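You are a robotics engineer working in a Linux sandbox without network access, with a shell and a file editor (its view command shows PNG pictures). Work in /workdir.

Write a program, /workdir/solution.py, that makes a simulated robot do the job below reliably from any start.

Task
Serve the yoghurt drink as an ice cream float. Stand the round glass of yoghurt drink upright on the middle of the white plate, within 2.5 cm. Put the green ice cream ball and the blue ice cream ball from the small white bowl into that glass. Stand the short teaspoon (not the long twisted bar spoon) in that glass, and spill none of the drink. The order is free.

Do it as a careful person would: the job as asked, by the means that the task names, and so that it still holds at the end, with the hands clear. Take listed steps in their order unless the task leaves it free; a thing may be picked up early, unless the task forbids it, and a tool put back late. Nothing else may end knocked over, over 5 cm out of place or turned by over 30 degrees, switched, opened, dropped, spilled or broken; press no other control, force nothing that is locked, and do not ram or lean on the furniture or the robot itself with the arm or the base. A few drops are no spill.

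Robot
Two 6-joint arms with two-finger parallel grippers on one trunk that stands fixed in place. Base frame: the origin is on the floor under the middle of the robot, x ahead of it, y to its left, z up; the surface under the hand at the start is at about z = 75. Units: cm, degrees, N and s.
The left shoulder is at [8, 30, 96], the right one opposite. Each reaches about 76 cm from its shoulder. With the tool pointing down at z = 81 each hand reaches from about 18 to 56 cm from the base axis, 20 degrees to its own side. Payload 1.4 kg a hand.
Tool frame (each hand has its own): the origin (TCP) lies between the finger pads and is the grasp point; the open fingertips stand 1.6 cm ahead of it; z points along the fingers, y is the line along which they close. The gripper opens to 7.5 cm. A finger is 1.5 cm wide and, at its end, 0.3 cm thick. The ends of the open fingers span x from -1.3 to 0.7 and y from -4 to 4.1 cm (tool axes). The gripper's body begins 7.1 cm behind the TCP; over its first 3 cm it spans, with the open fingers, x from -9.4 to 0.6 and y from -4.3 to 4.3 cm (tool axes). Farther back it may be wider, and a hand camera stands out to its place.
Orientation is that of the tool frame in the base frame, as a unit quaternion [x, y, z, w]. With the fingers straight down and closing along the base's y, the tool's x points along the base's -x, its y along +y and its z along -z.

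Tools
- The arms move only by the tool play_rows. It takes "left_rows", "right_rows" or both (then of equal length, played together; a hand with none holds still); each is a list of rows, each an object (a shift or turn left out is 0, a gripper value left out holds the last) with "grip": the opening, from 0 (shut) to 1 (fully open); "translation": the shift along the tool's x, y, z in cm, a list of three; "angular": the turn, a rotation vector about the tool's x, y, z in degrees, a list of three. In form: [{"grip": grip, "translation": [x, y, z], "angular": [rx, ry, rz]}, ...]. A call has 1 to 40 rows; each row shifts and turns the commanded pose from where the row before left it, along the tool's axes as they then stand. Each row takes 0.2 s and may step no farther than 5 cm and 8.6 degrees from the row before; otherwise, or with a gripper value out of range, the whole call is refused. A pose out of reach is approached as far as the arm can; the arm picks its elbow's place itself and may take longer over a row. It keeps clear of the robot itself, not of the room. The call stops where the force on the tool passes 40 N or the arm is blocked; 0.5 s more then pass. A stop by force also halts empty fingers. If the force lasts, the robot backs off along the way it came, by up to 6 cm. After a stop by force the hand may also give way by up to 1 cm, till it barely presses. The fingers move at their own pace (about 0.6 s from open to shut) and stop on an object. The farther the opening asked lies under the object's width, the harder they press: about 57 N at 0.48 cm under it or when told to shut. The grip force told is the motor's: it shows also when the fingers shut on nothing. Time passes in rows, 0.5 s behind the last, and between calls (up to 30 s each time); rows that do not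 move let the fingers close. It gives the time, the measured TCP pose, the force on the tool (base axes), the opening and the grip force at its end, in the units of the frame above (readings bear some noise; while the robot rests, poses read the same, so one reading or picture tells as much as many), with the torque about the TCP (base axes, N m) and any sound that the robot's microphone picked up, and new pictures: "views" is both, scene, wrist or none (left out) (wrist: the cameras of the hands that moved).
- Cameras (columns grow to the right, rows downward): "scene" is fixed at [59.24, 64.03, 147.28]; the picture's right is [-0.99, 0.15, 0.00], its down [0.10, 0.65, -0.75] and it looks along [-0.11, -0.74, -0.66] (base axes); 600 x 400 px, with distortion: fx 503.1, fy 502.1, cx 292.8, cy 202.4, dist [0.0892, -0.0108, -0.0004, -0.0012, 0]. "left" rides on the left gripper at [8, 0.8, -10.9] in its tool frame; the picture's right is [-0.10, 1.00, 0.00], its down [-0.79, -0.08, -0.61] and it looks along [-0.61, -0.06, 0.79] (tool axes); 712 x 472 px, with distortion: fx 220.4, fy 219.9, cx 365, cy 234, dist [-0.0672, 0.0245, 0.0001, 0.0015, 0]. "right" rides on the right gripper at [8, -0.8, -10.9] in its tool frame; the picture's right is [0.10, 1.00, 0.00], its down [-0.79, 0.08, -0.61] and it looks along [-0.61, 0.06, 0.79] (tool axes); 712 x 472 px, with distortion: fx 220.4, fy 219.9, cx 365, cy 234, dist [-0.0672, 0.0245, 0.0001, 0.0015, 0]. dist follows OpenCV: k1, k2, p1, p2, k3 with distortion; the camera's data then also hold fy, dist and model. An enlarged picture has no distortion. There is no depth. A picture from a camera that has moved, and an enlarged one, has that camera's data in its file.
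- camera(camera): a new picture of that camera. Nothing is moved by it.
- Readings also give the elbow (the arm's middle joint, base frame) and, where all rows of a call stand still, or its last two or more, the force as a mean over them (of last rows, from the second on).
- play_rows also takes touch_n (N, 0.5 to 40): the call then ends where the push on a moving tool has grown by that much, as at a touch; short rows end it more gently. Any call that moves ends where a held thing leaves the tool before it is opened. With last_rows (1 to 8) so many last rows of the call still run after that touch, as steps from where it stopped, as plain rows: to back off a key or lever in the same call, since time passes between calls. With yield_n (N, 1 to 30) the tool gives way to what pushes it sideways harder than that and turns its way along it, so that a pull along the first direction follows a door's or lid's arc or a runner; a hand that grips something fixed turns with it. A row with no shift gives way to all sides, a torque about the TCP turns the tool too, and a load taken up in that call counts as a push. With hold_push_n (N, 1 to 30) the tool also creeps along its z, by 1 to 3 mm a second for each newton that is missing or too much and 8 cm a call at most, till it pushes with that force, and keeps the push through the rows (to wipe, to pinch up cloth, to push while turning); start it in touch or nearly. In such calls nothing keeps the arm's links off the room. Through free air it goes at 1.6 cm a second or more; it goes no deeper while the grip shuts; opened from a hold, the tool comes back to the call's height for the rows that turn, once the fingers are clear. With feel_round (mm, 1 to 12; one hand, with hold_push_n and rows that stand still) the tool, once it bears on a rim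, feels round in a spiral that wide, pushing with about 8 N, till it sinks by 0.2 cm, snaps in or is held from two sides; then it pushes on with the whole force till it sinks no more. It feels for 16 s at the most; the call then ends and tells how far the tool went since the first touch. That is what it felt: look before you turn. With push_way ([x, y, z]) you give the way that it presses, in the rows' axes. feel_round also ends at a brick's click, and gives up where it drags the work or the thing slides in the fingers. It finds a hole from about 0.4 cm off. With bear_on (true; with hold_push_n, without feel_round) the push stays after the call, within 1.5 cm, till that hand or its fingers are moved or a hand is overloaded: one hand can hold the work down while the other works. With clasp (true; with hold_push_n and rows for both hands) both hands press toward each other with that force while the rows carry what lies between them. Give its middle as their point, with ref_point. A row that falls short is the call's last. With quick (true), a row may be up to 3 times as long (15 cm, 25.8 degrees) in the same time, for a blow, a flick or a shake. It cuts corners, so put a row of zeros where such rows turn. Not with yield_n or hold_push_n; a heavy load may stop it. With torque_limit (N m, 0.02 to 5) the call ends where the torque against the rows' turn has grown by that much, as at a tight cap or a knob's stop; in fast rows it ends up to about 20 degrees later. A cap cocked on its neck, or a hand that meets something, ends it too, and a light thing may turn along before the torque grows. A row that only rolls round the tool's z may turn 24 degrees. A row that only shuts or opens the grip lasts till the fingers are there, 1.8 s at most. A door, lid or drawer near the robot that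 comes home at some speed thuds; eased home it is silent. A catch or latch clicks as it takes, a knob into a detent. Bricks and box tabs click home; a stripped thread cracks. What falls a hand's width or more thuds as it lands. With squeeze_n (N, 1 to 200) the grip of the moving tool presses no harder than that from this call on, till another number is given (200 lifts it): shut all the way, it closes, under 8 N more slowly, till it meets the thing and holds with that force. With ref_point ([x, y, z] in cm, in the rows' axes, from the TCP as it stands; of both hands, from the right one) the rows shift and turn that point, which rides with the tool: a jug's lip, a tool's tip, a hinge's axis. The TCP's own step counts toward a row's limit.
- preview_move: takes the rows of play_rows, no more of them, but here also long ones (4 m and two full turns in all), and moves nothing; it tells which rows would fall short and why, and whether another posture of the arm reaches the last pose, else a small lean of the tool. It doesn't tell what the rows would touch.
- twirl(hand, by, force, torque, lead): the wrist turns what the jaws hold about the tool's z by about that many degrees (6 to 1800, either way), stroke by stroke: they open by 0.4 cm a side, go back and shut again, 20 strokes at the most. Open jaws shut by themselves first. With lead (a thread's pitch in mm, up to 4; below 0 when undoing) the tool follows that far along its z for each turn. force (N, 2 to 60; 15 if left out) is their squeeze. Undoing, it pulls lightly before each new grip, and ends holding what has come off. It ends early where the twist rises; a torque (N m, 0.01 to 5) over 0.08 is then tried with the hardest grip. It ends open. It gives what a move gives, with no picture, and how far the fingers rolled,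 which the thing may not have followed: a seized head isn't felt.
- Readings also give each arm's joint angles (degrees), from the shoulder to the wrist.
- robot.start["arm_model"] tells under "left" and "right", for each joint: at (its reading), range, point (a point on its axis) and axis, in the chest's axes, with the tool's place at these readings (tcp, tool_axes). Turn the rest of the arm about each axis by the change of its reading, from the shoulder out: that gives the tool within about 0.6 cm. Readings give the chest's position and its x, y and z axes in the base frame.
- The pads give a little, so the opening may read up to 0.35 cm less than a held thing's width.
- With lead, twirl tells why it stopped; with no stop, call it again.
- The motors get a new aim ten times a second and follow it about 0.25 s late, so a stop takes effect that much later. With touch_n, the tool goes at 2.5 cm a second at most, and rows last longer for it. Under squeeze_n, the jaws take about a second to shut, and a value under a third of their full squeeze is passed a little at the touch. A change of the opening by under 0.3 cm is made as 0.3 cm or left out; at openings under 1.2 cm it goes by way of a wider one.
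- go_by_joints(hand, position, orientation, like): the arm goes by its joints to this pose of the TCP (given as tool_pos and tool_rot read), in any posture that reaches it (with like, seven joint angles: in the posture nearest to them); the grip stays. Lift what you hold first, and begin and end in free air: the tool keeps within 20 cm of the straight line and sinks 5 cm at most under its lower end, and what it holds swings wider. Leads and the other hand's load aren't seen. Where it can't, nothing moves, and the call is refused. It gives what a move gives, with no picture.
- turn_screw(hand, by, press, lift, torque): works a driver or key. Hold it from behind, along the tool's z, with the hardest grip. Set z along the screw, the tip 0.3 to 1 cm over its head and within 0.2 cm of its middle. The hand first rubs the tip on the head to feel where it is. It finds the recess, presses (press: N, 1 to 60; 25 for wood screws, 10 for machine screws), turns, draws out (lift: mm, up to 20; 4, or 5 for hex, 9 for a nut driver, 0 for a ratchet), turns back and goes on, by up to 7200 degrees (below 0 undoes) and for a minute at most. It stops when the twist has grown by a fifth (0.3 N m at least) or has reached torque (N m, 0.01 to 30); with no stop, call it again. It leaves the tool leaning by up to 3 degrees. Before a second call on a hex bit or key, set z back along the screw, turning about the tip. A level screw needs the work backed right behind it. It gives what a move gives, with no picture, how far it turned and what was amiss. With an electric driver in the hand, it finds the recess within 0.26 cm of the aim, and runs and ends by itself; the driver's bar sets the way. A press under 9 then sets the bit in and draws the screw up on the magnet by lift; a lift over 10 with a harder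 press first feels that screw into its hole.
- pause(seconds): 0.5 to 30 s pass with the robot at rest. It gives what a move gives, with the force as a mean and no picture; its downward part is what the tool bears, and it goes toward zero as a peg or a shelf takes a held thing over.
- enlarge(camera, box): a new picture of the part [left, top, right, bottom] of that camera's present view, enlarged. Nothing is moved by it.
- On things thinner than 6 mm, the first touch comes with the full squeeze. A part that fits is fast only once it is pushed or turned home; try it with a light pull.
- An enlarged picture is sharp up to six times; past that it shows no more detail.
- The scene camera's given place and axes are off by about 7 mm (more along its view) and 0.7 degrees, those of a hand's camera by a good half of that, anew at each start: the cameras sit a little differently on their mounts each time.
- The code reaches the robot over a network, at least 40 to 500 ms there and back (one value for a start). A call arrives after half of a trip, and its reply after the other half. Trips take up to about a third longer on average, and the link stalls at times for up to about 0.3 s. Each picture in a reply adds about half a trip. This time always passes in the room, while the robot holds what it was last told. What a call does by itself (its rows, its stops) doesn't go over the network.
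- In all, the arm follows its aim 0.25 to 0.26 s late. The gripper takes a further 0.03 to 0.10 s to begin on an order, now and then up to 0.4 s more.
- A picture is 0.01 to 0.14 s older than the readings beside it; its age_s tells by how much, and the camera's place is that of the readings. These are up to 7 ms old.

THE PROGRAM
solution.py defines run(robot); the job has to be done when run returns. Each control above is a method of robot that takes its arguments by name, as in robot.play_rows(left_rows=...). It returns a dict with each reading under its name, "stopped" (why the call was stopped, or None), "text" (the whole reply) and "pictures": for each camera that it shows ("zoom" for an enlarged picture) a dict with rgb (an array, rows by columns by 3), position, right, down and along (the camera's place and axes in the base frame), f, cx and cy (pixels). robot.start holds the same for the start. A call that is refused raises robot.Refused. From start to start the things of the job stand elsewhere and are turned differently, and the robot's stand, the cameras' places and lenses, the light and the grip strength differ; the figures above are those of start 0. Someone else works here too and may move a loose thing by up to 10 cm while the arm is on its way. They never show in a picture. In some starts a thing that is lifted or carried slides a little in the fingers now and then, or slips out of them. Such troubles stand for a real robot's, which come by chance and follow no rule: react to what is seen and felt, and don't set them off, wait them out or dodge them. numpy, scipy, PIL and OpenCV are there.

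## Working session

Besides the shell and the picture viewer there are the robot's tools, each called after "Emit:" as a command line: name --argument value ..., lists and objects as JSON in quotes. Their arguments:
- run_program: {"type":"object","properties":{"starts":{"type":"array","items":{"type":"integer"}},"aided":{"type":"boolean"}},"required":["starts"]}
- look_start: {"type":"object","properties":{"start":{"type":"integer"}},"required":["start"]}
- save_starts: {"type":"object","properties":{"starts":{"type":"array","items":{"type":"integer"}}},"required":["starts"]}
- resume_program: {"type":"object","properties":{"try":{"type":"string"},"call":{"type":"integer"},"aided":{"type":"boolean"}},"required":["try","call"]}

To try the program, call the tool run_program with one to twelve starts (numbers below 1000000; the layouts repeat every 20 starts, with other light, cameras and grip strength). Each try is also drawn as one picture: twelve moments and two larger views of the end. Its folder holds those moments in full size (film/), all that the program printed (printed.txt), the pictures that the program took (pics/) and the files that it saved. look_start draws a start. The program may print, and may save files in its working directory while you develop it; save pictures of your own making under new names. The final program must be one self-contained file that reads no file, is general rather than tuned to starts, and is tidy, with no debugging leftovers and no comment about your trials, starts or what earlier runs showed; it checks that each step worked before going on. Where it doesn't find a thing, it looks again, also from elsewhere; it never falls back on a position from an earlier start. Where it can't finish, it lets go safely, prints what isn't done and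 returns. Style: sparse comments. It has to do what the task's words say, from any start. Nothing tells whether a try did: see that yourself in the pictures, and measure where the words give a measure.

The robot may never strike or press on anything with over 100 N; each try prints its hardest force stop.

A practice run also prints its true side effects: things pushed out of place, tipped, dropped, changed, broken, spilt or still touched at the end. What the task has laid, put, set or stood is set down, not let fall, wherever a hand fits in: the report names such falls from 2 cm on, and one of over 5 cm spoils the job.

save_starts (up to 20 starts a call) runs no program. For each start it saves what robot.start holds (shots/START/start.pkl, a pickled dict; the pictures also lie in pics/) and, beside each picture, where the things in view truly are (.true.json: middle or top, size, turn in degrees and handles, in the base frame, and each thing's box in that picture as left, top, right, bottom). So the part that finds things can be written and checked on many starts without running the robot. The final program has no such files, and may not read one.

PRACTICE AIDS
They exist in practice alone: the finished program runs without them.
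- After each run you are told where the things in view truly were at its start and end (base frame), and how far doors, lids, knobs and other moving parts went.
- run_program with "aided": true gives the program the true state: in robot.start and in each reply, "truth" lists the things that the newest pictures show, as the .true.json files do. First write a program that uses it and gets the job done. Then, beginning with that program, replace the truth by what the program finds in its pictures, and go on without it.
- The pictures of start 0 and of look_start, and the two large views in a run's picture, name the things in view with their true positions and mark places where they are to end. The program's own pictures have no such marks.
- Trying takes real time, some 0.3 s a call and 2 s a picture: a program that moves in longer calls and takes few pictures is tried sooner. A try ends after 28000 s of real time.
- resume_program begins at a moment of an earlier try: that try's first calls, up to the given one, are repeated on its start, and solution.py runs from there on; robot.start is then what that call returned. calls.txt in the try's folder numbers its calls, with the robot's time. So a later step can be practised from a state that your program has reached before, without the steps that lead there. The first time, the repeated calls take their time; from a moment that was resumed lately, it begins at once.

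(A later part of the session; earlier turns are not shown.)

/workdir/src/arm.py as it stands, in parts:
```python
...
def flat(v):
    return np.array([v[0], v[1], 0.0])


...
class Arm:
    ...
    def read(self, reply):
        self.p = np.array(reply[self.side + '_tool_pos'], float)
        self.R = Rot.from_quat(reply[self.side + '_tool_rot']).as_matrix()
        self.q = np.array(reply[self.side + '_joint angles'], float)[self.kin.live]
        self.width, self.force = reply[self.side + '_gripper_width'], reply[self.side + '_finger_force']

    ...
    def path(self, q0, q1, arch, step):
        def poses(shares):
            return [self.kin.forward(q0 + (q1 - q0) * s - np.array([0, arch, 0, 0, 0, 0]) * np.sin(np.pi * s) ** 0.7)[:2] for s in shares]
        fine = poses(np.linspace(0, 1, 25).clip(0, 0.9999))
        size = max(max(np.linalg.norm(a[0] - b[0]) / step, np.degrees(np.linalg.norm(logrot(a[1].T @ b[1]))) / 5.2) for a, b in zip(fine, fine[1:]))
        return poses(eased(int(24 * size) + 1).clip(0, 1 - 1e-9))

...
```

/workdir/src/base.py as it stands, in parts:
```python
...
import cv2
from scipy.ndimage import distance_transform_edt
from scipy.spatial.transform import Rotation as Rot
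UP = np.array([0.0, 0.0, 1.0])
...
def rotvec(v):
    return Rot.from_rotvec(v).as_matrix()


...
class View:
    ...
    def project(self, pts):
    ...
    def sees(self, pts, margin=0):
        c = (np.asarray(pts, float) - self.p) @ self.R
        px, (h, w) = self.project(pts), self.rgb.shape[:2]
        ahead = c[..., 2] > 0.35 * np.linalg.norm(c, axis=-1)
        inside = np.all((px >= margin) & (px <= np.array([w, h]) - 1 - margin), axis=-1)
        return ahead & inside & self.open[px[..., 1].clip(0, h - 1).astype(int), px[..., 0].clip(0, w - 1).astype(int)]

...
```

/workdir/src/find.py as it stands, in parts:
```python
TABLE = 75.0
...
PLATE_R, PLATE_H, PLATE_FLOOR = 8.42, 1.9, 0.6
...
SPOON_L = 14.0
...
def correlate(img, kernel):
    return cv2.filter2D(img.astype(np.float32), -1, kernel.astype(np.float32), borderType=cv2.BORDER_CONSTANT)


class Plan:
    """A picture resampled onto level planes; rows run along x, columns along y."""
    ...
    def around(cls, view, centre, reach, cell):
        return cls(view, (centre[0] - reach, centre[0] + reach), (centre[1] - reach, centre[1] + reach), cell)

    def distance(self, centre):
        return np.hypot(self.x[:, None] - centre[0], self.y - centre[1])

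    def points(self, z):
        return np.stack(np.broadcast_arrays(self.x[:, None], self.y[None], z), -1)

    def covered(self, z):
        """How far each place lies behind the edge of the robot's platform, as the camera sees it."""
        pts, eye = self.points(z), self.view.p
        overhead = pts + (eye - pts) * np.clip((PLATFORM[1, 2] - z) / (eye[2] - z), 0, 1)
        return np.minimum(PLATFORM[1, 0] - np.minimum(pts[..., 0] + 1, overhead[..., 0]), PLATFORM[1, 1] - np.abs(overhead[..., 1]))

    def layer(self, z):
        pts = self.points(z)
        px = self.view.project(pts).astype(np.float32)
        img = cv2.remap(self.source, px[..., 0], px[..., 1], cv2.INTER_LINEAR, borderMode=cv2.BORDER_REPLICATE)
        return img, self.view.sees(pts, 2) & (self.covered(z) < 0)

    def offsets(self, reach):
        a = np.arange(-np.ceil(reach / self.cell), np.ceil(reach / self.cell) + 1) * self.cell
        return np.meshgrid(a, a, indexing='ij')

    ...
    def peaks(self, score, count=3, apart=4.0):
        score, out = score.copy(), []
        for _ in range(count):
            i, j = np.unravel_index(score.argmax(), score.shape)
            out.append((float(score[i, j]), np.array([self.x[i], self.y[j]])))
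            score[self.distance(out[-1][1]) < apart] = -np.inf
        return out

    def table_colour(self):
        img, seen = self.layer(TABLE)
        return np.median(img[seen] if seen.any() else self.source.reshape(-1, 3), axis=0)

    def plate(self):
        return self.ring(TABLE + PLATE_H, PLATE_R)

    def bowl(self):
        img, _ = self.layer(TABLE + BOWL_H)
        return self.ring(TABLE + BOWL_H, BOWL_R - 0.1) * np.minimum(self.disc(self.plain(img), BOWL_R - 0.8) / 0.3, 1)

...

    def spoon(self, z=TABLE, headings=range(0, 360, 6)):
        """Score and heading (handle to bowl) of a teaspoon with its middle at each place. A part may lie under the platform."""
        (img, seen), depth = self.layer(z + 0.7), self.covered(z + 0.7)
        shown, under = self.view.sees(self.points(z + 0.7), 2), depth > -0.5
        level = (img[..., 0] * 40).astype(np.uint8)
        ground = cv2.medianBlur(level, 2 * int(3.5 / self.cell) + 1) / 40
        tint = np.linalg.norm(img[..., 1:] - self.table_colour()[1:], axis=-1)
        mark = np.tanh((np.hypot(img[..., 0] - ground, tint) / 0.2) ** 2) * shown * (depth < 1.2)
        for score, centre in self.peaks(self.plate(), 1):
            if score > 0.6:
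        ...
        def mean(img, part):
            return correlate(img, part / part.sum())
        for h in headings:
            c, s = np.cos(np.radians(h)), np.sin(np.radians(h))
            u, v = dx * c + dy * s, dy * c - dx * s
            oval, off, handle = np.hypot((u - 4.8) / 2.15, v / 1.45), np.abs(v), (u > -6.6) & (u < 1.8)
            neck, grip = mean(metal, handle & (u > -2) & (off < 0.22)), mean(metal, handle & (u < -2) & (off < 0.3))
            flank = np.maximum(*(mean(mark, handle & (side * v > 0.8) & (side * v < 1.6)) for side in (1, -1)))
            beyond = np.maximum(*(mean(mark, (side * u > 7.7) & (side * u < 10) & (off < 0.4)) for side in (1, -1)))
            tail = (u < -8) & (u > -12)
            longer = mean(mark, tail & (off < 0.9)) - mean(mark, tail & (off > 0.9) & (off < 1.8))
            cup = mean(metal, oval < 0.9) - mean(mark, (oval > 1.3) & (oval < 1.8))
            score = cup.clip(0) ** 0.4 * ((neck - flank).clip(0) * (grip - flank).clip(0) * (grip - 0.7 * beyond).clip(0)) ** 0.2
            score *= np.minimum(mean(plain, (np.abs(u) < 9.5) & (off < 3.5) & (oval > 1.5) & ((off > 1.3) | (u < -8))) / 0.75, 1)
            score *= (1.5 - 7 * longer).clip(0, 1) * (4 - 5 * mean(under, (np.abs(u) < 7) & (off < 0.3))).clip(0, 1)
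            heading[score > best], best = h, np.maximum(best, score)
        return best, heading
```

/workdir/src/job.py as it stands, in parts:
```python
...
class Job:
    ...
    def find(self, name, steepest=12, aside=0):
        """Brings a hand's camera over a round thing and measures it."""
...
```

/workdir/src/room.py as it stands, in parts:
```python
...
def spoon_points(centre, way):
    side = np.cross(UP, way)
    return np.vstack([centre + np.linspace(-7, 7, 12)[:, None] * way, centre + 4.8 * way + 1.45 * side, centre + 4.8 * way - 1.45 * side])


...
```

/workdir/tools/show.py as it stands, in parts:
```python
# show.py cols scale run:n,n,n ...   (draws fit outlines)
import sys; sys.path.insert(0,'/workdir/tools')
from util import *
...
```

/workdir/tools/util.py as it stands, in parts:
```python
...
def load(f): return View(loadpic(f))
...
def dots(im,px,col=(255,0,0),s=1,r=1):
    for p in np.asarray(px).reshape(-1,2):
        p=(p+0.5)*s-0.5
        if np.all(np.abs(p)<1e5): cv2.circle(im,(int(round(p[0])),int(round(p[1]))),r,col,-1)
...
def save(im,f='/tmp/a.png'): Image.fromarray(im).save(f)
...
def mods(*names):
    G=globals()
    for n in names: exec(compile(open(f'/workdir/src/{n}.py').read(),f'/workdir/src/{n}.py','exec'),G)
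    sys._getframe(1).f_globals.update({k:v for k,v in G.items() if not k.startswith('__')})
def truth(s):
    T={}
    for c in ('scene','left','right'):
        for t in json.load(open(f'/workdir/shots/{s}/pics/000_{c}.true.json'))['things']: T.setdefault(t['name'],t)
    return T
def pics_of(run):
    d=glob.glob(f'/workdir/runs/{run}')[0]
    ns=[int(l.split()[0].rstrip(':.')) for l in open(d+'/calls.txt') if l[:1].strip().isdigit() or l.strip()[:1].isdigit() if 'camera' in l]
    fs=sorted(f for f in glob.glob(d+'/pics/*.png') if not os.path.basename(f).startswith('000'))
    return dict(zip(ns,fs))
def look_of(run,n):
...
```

```bash
cd /workdir && cat > /tmp/sp_det2.py <<'EOF'
import sys; sys.path.insert(0,'/workdir/tools')
from util import *
mods('base','find','fit','see','room')
ims=[]
def one(v,near,cell,tag):
    P=Plan.around(v,np.r_[near,75],16,cell); sc,h=P.spoon(); sc=sc*(P.distance(near)<5)
    i,j=np.unravel_index(sc.argmax(),sc.shape)
    px=v.project(P.points(75.7)).astype(np.float32)
    im=cv2.remap(v.rgb,px[...,0],px[...,1],cv2.INTER_LINEAR); k=300/im.shape[0]; im=cv2.resize(im,(300,300))
    cov=cv2.resize(P.covered(75.7).astype(np.float32),(300,300)); im[np.abs(cov)<0.06]=(0,255,0)
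    pts=spoon_points(np.array([P.x[i],P.y[j],0]),rotvec(np.radians(h[i,j])*UP)[:,0])
    dots(im,(pts[:,[1,0]]-[P.y[0],P.x[0]])/cell,s=k)
    cv2.putText(im,f'{tag} {sc[i,j]:.2f}',(4,290),0,0.5,(255,255,0),1); ims.append(im)
for s,near in ((2,(15,34)),(7,(16,29)),(5,(15,-3)),(1,(29,41)),(21,(46,0)),(29,(49,-17)),(24,truth(24)['teaspoon']['centre'][:2]),(27,truth(27)['teaspoon']['centre'][:2])):
    one(load(f'/workdir/shots/{s}/pics/000_scene.png'),np.array(near,float),0.2,f's{s}')
for run,n,near in (('013_3',366,(20.6,35.3)),('013_2',290,(18.7,0.3)),('013_14',167,(17.4,13.5)),('013_14',161,(17.4,13.5)),('013_13',258,(36.4,-46.5)),('013_13',262,(37.7,-47)),('013_13',264,(38,-47.5))):
    one(look_of(run,n)[0],np.array(near),0.125,f'{run[4:]}#{n}')
while len(ims)%5: ims.append(ims[0]*0)
save(np.vstack([np.hstack(ims[i:i+5]) for i in range(0,len(ims),5)]))
EOF
python3 - <<'EOF'
s=open('/workdir/src/find.py').read()
s=s.replace('''            tail = (u < -8) & (u > -12)
            longer = mean(mark, tail & (off < 0.9)) - mean(mark, tail & (off > 0.9) & (off < 1.8))
''','''            own, longer = (mean(mark, part & (off < 0.9)) - mean(mark, part & (off > 0.9) & (off < 1.8)) for part in (handle, (u < -8) & (u > -12)))
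''').replace("(1.5 - 7 * longer).clip(0, 1)","(1.5 - 2 * longer / own.clip(0.05)).clip(0, 1)")
open('/workdir/src/find.py','w').write(s)
EOF
time python3 /tmp/sp_det2.py
```

```text
real	0m37.107s
user	0m37.142s
sys	0m0.104s
```

View /tmp/a.png

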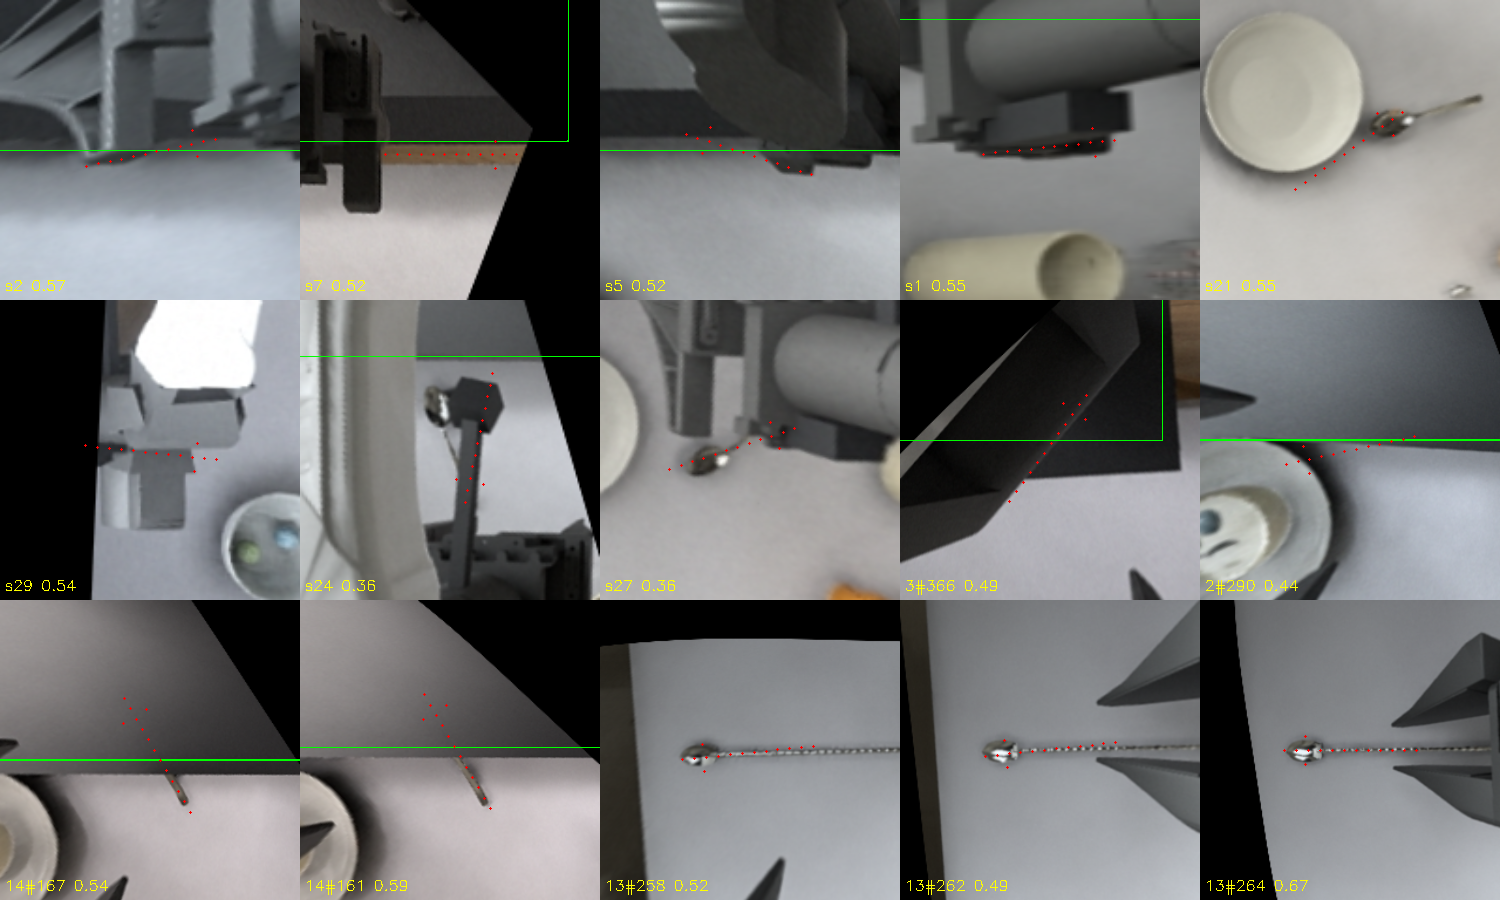

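```bash
cd /workdir && python3 - <<'EOF'
s=open('/workdir/src/find.py').read()
old=s[s.index("    def spoon(self"):]
new='''    def spoons(self, z=TABLE, headings=range(0, 360, 6), where=True):
        """The likeliest teaspoons, each as score, middle and way from handle to bowl. A part may lie under the platform."""
        (img, seen), depth = self.layer(z + 0.7), self.covered(z + 0.7)
        level = (img[..., 0] * 40).astype(np.uint8)
        ground = cv2.medianBlur(level, 2 * int(3.5 / self.cell) + 1) / 40
        tint = np.linalg.norm(img[..., 1:] - self.table_colour()[1:], axis=-1)
        mark = np.tanh((np.hypot(img[..., 0] - ground, tint) / 0.2) ** 2) * self.view.sees(self.points(z + 0.7), 2) * (depth < 1.2)
        for score, centre in self.peaks(self.plate(), 1):
            if score > 0.6:
                mark *= np.where(np.abs(self.distance(centre) - PLATE_R) < 1.0, 0.5, 1)
        under, clear = depth > -0.5, seen & (depth < -2)
        metal, plain = np.where(under, 0.55, mark), self.plain(img) * clear
        dx, dy = self.offsets(SPOON_L / 2 + 3)
        best, heading = np.full(seen.shape, -1.0), np.zeros(seen.shape)

        def mean(img, part):
            return correlate(img, part / part.sum())
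        for h in np.radians(headings):
            u, v = dx * np.cos(h) + dy * np.sin(h), dy * np.cos(h) - dx * np.sin(h)
            oval, off, handle = np.hypot((u - 4.8) / 2.15, v / 1.45), np.abs(v), (u > -6.6) & (u < 1.8)
            neck, grip = mean(metal, handle & (u > -2) & (off < 0.22)), mean(metal, handle & (u < -2) & (off < 0.3))
            flank = np.maximum(*(mean(mark, handle & (side * v > 0.8) & (side * v < 1.6)) for side in (1, -1)))
            beyond = np.maximum(*(mean(mark, (side * u > 7.7) & (side * u < 10) & (off < 0.4)) for side in (1, -1)))
            cup = mean(metal, oval < 0.9) - mean(mark, (oval > 1.3) & (oval < 1.8))
            around = (np.abs(u) < 9.5) & (off < 3.5) & (oval > 1.5) & ((off > 1.3) | (u < -8))
            score = cup.clip(0) ** 0.4 * ((neck - flank).clip(0) * (grip - flank).clip(0) * (grip - 0.7 * beyond).clip(0)) ** 0.2
            score *= np.minimum((mean(plain, around) + 0.05) / (0.75 * mean(clear, around) + 0.07), 1)
            score *= (4 - 5 * mean(under, (np.abs(u) < 7) & (off < 0.3))).clip(0, 1)
            heading[score > best], best = h, np.maximum(best, score)
        for score, xy in self.peaks(best * where, 3, 6.0):
            h = heading.flat[self.distance(xy).argmin()]
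            way = np.array([np.cos(h), np.sin(h), 0])
            if not self.long_stem(mark, xy + 4.8 * way[:2], h):
                yield score, np.r_[xy, z], way

    def long_stem(self, mark, scoop, heading):
        """Whether the stem runs on past where a teaspoon's would end."""
        angle = heading + np.radians(np.linspace(-12, 12, 33))[:, None, None]
        back, aside = np.arange(3, 17, 0.25)[:, None], np.array([-0.9, 0, 0.9])
        x, y = scoop[0] - back * np.cos(angle) - aside * np.sin(angle), scoop[1] - back * np.sin(angle) + aside * np.cos(angle)
        across = map_coordinates(mark, [(x - self.x[0]) / self.cell, (y - self.y[0]) / self.cell], order=1)
        ridge = across[..., 1] - across[..., ::2].max(-1)
        ridge = ridge[ridge.sum(1).argmax()]
        return ridge[back[:, 0] > 13].mean() > max(0.4 * ridge[back[:, 0] < 11].mean(), 0.1)
'''
s=s.replace(old,new)
open('/workdir/src/find.py','w').write(s)
s=open('/workdir/src/base.py').read()
s=s.replace("import distance_transform_edt","import distance_transform_edt, map_coordinates")
open('/workdir/src/base.py','w').write(s)
EOF
cat > /tmp/sp_det.py <<'EOF'
import sys; sys.path.insert(0,'/workdir/tools')
from util import *
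from multiprocessing import Pool
mods('base','find','fit','see')
def first(g): return next(g,(0,np.zeros(3),np.array([1,0,0])))
def scene(a):
    run,n=a
    v=load(pics_of(run)[n])
    return run[4:],n,[(round(s,2),c[:2].round(1).tolist()) for s,c,w in Plan(v).spoons()]
def hand(a):
    run,n=a
    L,F=look_of(run,n); f=[f for f in F if f['name']=='spoon'][0]; t=f['truth']['spoon']
    lying=t['tilt']<20
    near=np.r_[t['centre'][:2],75] if lying else f['foot']
    P=Plan.around(L,near,18,0.125); sc,c,w=first(P.spoons(where=P.distance(near)<7))
    return (run,n,lying,f['score'],sc,c[:2]-near[:2],(np.degrees(np.arctan2(w[1],w[0]))-t['yaw']+180)%360-180,f['tcp'][2])
if __name__=='__main__':
  with Pool(os.cpu_count()) as p:
    if 's' in sys.argv[1]:
        jobs=[]
        for d in sorted(glob.glob('/workdir/runs/013_*')):
            r=os.path.basename(d); ns=[n for n,f in pics_of(r).items() if 'scene' in f]
            jobs+=[(r,n) for n in ns[:3]]
        for r in p.map(scene,jobs): print(*r)
    if 'h' in sys.argv[1]:
        jobs=[]
        for d in sorted(glob.glob('/workdir/runs/013_*')):
            ns=sorted({f['n'] for f in pickle.load(open(d+'/fits.pkl','rb')) if f['name']=='spoon' and f['truth'].get('spoon')})
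            jobs+=[(os.path.basename(d),n) for n in ns[:14]]
        R=p.map(hand,jobs)
        for r in R:
            if (not r[2] and max(r[3],r[4])>0.35) or (r[2] and (r[4]<0.58 or r[4]<r[3]-0.06 or abs(r[6])>10)): print(r[0][9:],r[1],'lying' if r[2] else 'NONE ',f'old {r[3]:.2f} new {r[4]:.2f}',r[5],round(r[6]),round(r[7]))
        print(len(R),np.mean([r[4]-r[3] for r in R if r[2]]))
EOF
time OMP_NUM_THREADS=1 python3 /tmp/sp_det.py sh
```

```text
start10 5 [(0.77, [45.8, 26.8]), (0.38, [15.2, 3.2]), (0.37, [13.0, 53.4])]
start10 133 [(0.78, [45.8, 26.8]), (0.37, [13.0, 53.4])]
start11 3 [(0.75, [20.2, -1.8]), (0.44, [36.6, -46.4]), (0.33, [15.4, -34.0])]
start11 207 [(0.76, [20.2, -1.8]), (0.43, [36.6, -46.2])]
start13 5 [(0.66, [39.2, 32.8]), (0.42, [15.0, -46.8]), (0.36, [15.0, -38.2])]
start13 190 [(0.67, [39.2, 32.6]), (0.44, [37.6, -14.0]), (0.41, [15.0, -46.8])]
start13 250 [(0.44, [37.4, -14.8]), (0.41, [15.0, -46.8]), (0.37, [80.2, 8.0])]
start14 3 [(0.7, [26.4, 16.8]), (0.49, [57.0, 53.6]), (0.44, [12.4, 52.4])]
start14 149 [(0.7, [26.4, 16.8]), (0.48, [57.0, 53.6]), (0.44, [12.4, 52.4])]
start14 164 [(0.68, [19.4, 15.4]), (0.48, [57.0, 53.6]), (0.44, [12.4, 52.4])]
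start19 4 [(0.64, [46.4, 9.8]), (0.45, [16.4, 7.2]), (0.39, [15.4, 13.2])]
start19 170 [(0.64, [46.4, 9.8]), (0.36, [31.2, -16.6]), (0.36, [36.4, -23.0])]
start19 206 [(0.64, [46.4, 9.8]), (0.36, [31.2, -16.6]), (0.35, [36.4, -22.2])]
start2 4 [(0.69, [42.4, 15.2]), (0.52, [54.6, 53.8]), (0.46, [62.0, 54.6])]
start2 206 [(0.69, [42.4, 15.2]), (0.53, [54.6, 53.8]), (0.46, [62.0, 54.4])]
start2 274 [(0.51, [54.6, 53.8]), (0.46, [62.0, 54.6]), (0.39, [71.2, 51.8])]
start3 5 [(0.66, [34.0, 21.6]), (0.5, [59.8, 54.2]), (0.4, [67.2, 55.4])]
start3 251 [(0.66, [34.0, 21.6]), (0.5, [59.8, 54.2]), (0.41, [67.2, 55.2])]
start3 333 [(0.5, [59.8, 54.2]), (0.42, [67.2, 55.2]), (0.37, [76.2, 52.0])]
start5 4 [(0.77, [31.6, 21.8]), (0.42, [15.0, -35.2])]
start5 194 [(0.77, [31.6, 21.8]), (0.39, [15.0, -35.0])]
start6 5 [(0.82, [36.4, 24.0]), (0.38, [19.2, 10.2]), (0.33, [15.4, 17.0])]
start6 183 [(0.82, [36.4, 24.0]), (0.34, [15.6, 5.8]), (0.33, [12.2, 47.8])]
start7 4 [(0.67, [45.4, 13.2]), (0.53, [16.4, 6.8]), (0.53, [16.4, 12.8])]
start7 149 [(0.69, [45.4, 13.2]), (0.53, [16.4, 14.0]), (0.53, [15.4, 35.6])]
start8 3 [(0.74, [30.0, 15.4]), (0.51, [55.6, 48.6])]
start8 251 [(0.73, [30.0, 15.4]), (0.5, [55.6, 48.6])]
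start9 5 [(0.86, [24.4, 16.8]), (0.47, [12.4, 51.6]), (0.4, [41.2, 23.8])]
start9 156 [(0.86, [24.4, 16.8]), (0.47, [12.4, 51.6]), (0.39, [73.0, -11.6])]
start9 190 [(0.86, [24.4, 16.8]), (0.46, [12.4, 51.6]), (0.39, [73.0, -11.6])]
10 142 lying old 0.57 new 0.55 [0.   0.25] -3 80
11 217 lying old 0.51 new 0.50 [-0.5   0.12] -5 87
13 199 lying old 0.00 new 0.33 [ 3.12 -0.62] -3 80
13 258 NONE  old 0.56 new 0.03 [-4.25 -5.5 ] -162 93
13 262 NONE  old 0.61 new 0.00 [-37.72  46.97] -168 87
13 264 NONE  old 0.65 new 0.65 [0. 0.] 102 81
14 167 lying old 0.54 new 0.54 [0.5  0.75] 2 92
14 177 lying old 0.48 new 0.55 [0.5  0.75] 2 92
14 187 lying old 0.47 new 0.56 [0.5  0.25] 8 92
14 189 lying old 0.36 new 0.23 [-2.   -6.62] -118 91
14 195 lying old 0.30 new 0.23 [-2.   -6.62] -118 89
14 209 lying old 0.57 new 0.52 [0.62 1.  ] 2 92
19 215 lying old 0.57 new 0.57 [-0.25  0.12] -1 81
2 271 NONE  old 0.33 new 0.36 [0. 0.] -133 93
2 286 NONE  old 0.56 new 0.34 [-0.38 -6.88] -175 93
2 290 NONE  old 0.46 new 0.37 [-0.75 -6.88] 173 93
2 305 NONE  old 0.52 new 0.34 [-0.62 -6.88] 179 94
2 309 NONE  old 0.43 new 0.37 [0.25 0.38] -121 94
3 366 NONE  old 0.20 new 0.38 [-4.12  3.12] -7 95
85 0.013402432668954134
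real	3m12.570s
user	6m1.826s
sys	0m2.490s
```

```bash
cd /workdir && ls runs/00[2-7]*/pics/ | grep -i zoom | head -3; f=$(ls runs/007_start18/pics/*zoom*.json | head -1); cat $f | tr -d ' \n'; echo; cat runs/007_start18/pics/000_scene.json | tr -d ' \n'; echo; python3 -c "
from PIL import Image; import glob
print([Image.open(f).size for f in glob.glob('/workdir/runs/007_start18/pics/*zoom*.png')[:3]])"; grep -n "def zoom" -A10 src/arm1.py src/e*.py | head -20; sed -n 318,329p src/job.py
```

```text
001_zoom.json
001_zoom.png
002_zoom.json
{"position":[51.72,-13.68,83.7],"right":[-0.3952,0.9149,-0.0821],"down":[-0.1117,0.0408,0.9929],"along":[0.9118,0.4015,0.086],"f":629.8,"cx":357.3,"cy":398.7,"age_s":0.029}
{"position":[67.9,42.32,163.26],"right":[-0.8951,0.4458,0.0],"down":[0.3551,0.713,-0.6046],"along":[-0.2696,-0.5412,-0.7965],"f":520.2,"cx":292.8,"cy":202.4,"fy":519.2,"dist":[0.0892,-0.0108,-0.0004,-0.0012,0],"model":"radial","age_s":0.063}
[(712, 475), (712, 475), (600, 396)]
src/arm1.py:84:    def zoom(self, p, w):
src/arm1.py-85-        cx, cy = self.V.project(p)
src/arm1.py-86-        cx = np.clip(cx, w, 599 - w); cy = np.clip(cy, w / 1.5, 399 - w / 1.5)
src/arm1.py-87-        return self.note(self.robot.enlarge(camera='scene', box=[int(cx-w), int(cy-w/1.5), int(cx+w), int(cy+w/1.5)]))
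src/arm1.py-88-    def hand(self, A, p=None, w=100):
src/arm1.py-89-        r = self.note(self.robot.camera(camera=A.side))
src/arm1.py-90-        if p is not None:
src/arm1.py-91-            cx, cy = View(r['pictures'][A.side]).project(p)
src/arm1.py-92-            cx = np.clip(cx, w, 711 - w); cy = np.clip(cy, w / 1.5, 471 - w / 1.5)
src/arm1.py-93-            r = self.note(self.robot.enlarge(camera=A.side, box=[int(cx-w), int(cy-w/1.5), int(cx+w), int(cy+w/1.5)]))
src/arm1.py-94-        return r
--
src/e2.py:7:    def zoom(p, w):
src/e2.py-8-        cx, cy = V.project(p)
src/e2.py-9-        cx = np.clip(cx, w, 599 - w); cy = np.clip(cy, w / 1.5, 399 - w / 1.5)
src/e2.py-10-        return robot.enlarge(camera='scene', box=[int(cx-w), int(cy-w/1.5), int(cx+w), int(cy+w/1.5)])
src/e2.py-11-    A = Arm(robot, 'right')
src/e2.py-12-    g = np.array(T['round glass']['centre'])
src/e2.py-13-    zoom(g + [0, 0, -0.5], 80)
src/e2.py-14-    A.go([40, -15, 90], tool_frame(0, 0))
        self.room.at['glass'] = spot
        self.release_glass(arm)

    def place_glass(self):
        if 'plate' not in self.room.at:
            self.find('plate')
        glass = self.grasp_glass()
        self.deliver(glass.arm, lambda: self.carry_glass(glass, True), lambda: self.carry_glass(glass, False))
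        if 'glass' not in self.room.at:
            self.room.at['glass'] = self.last_seen.get('glass', glass.origin)
            glass.arm.release(OPEN)
```

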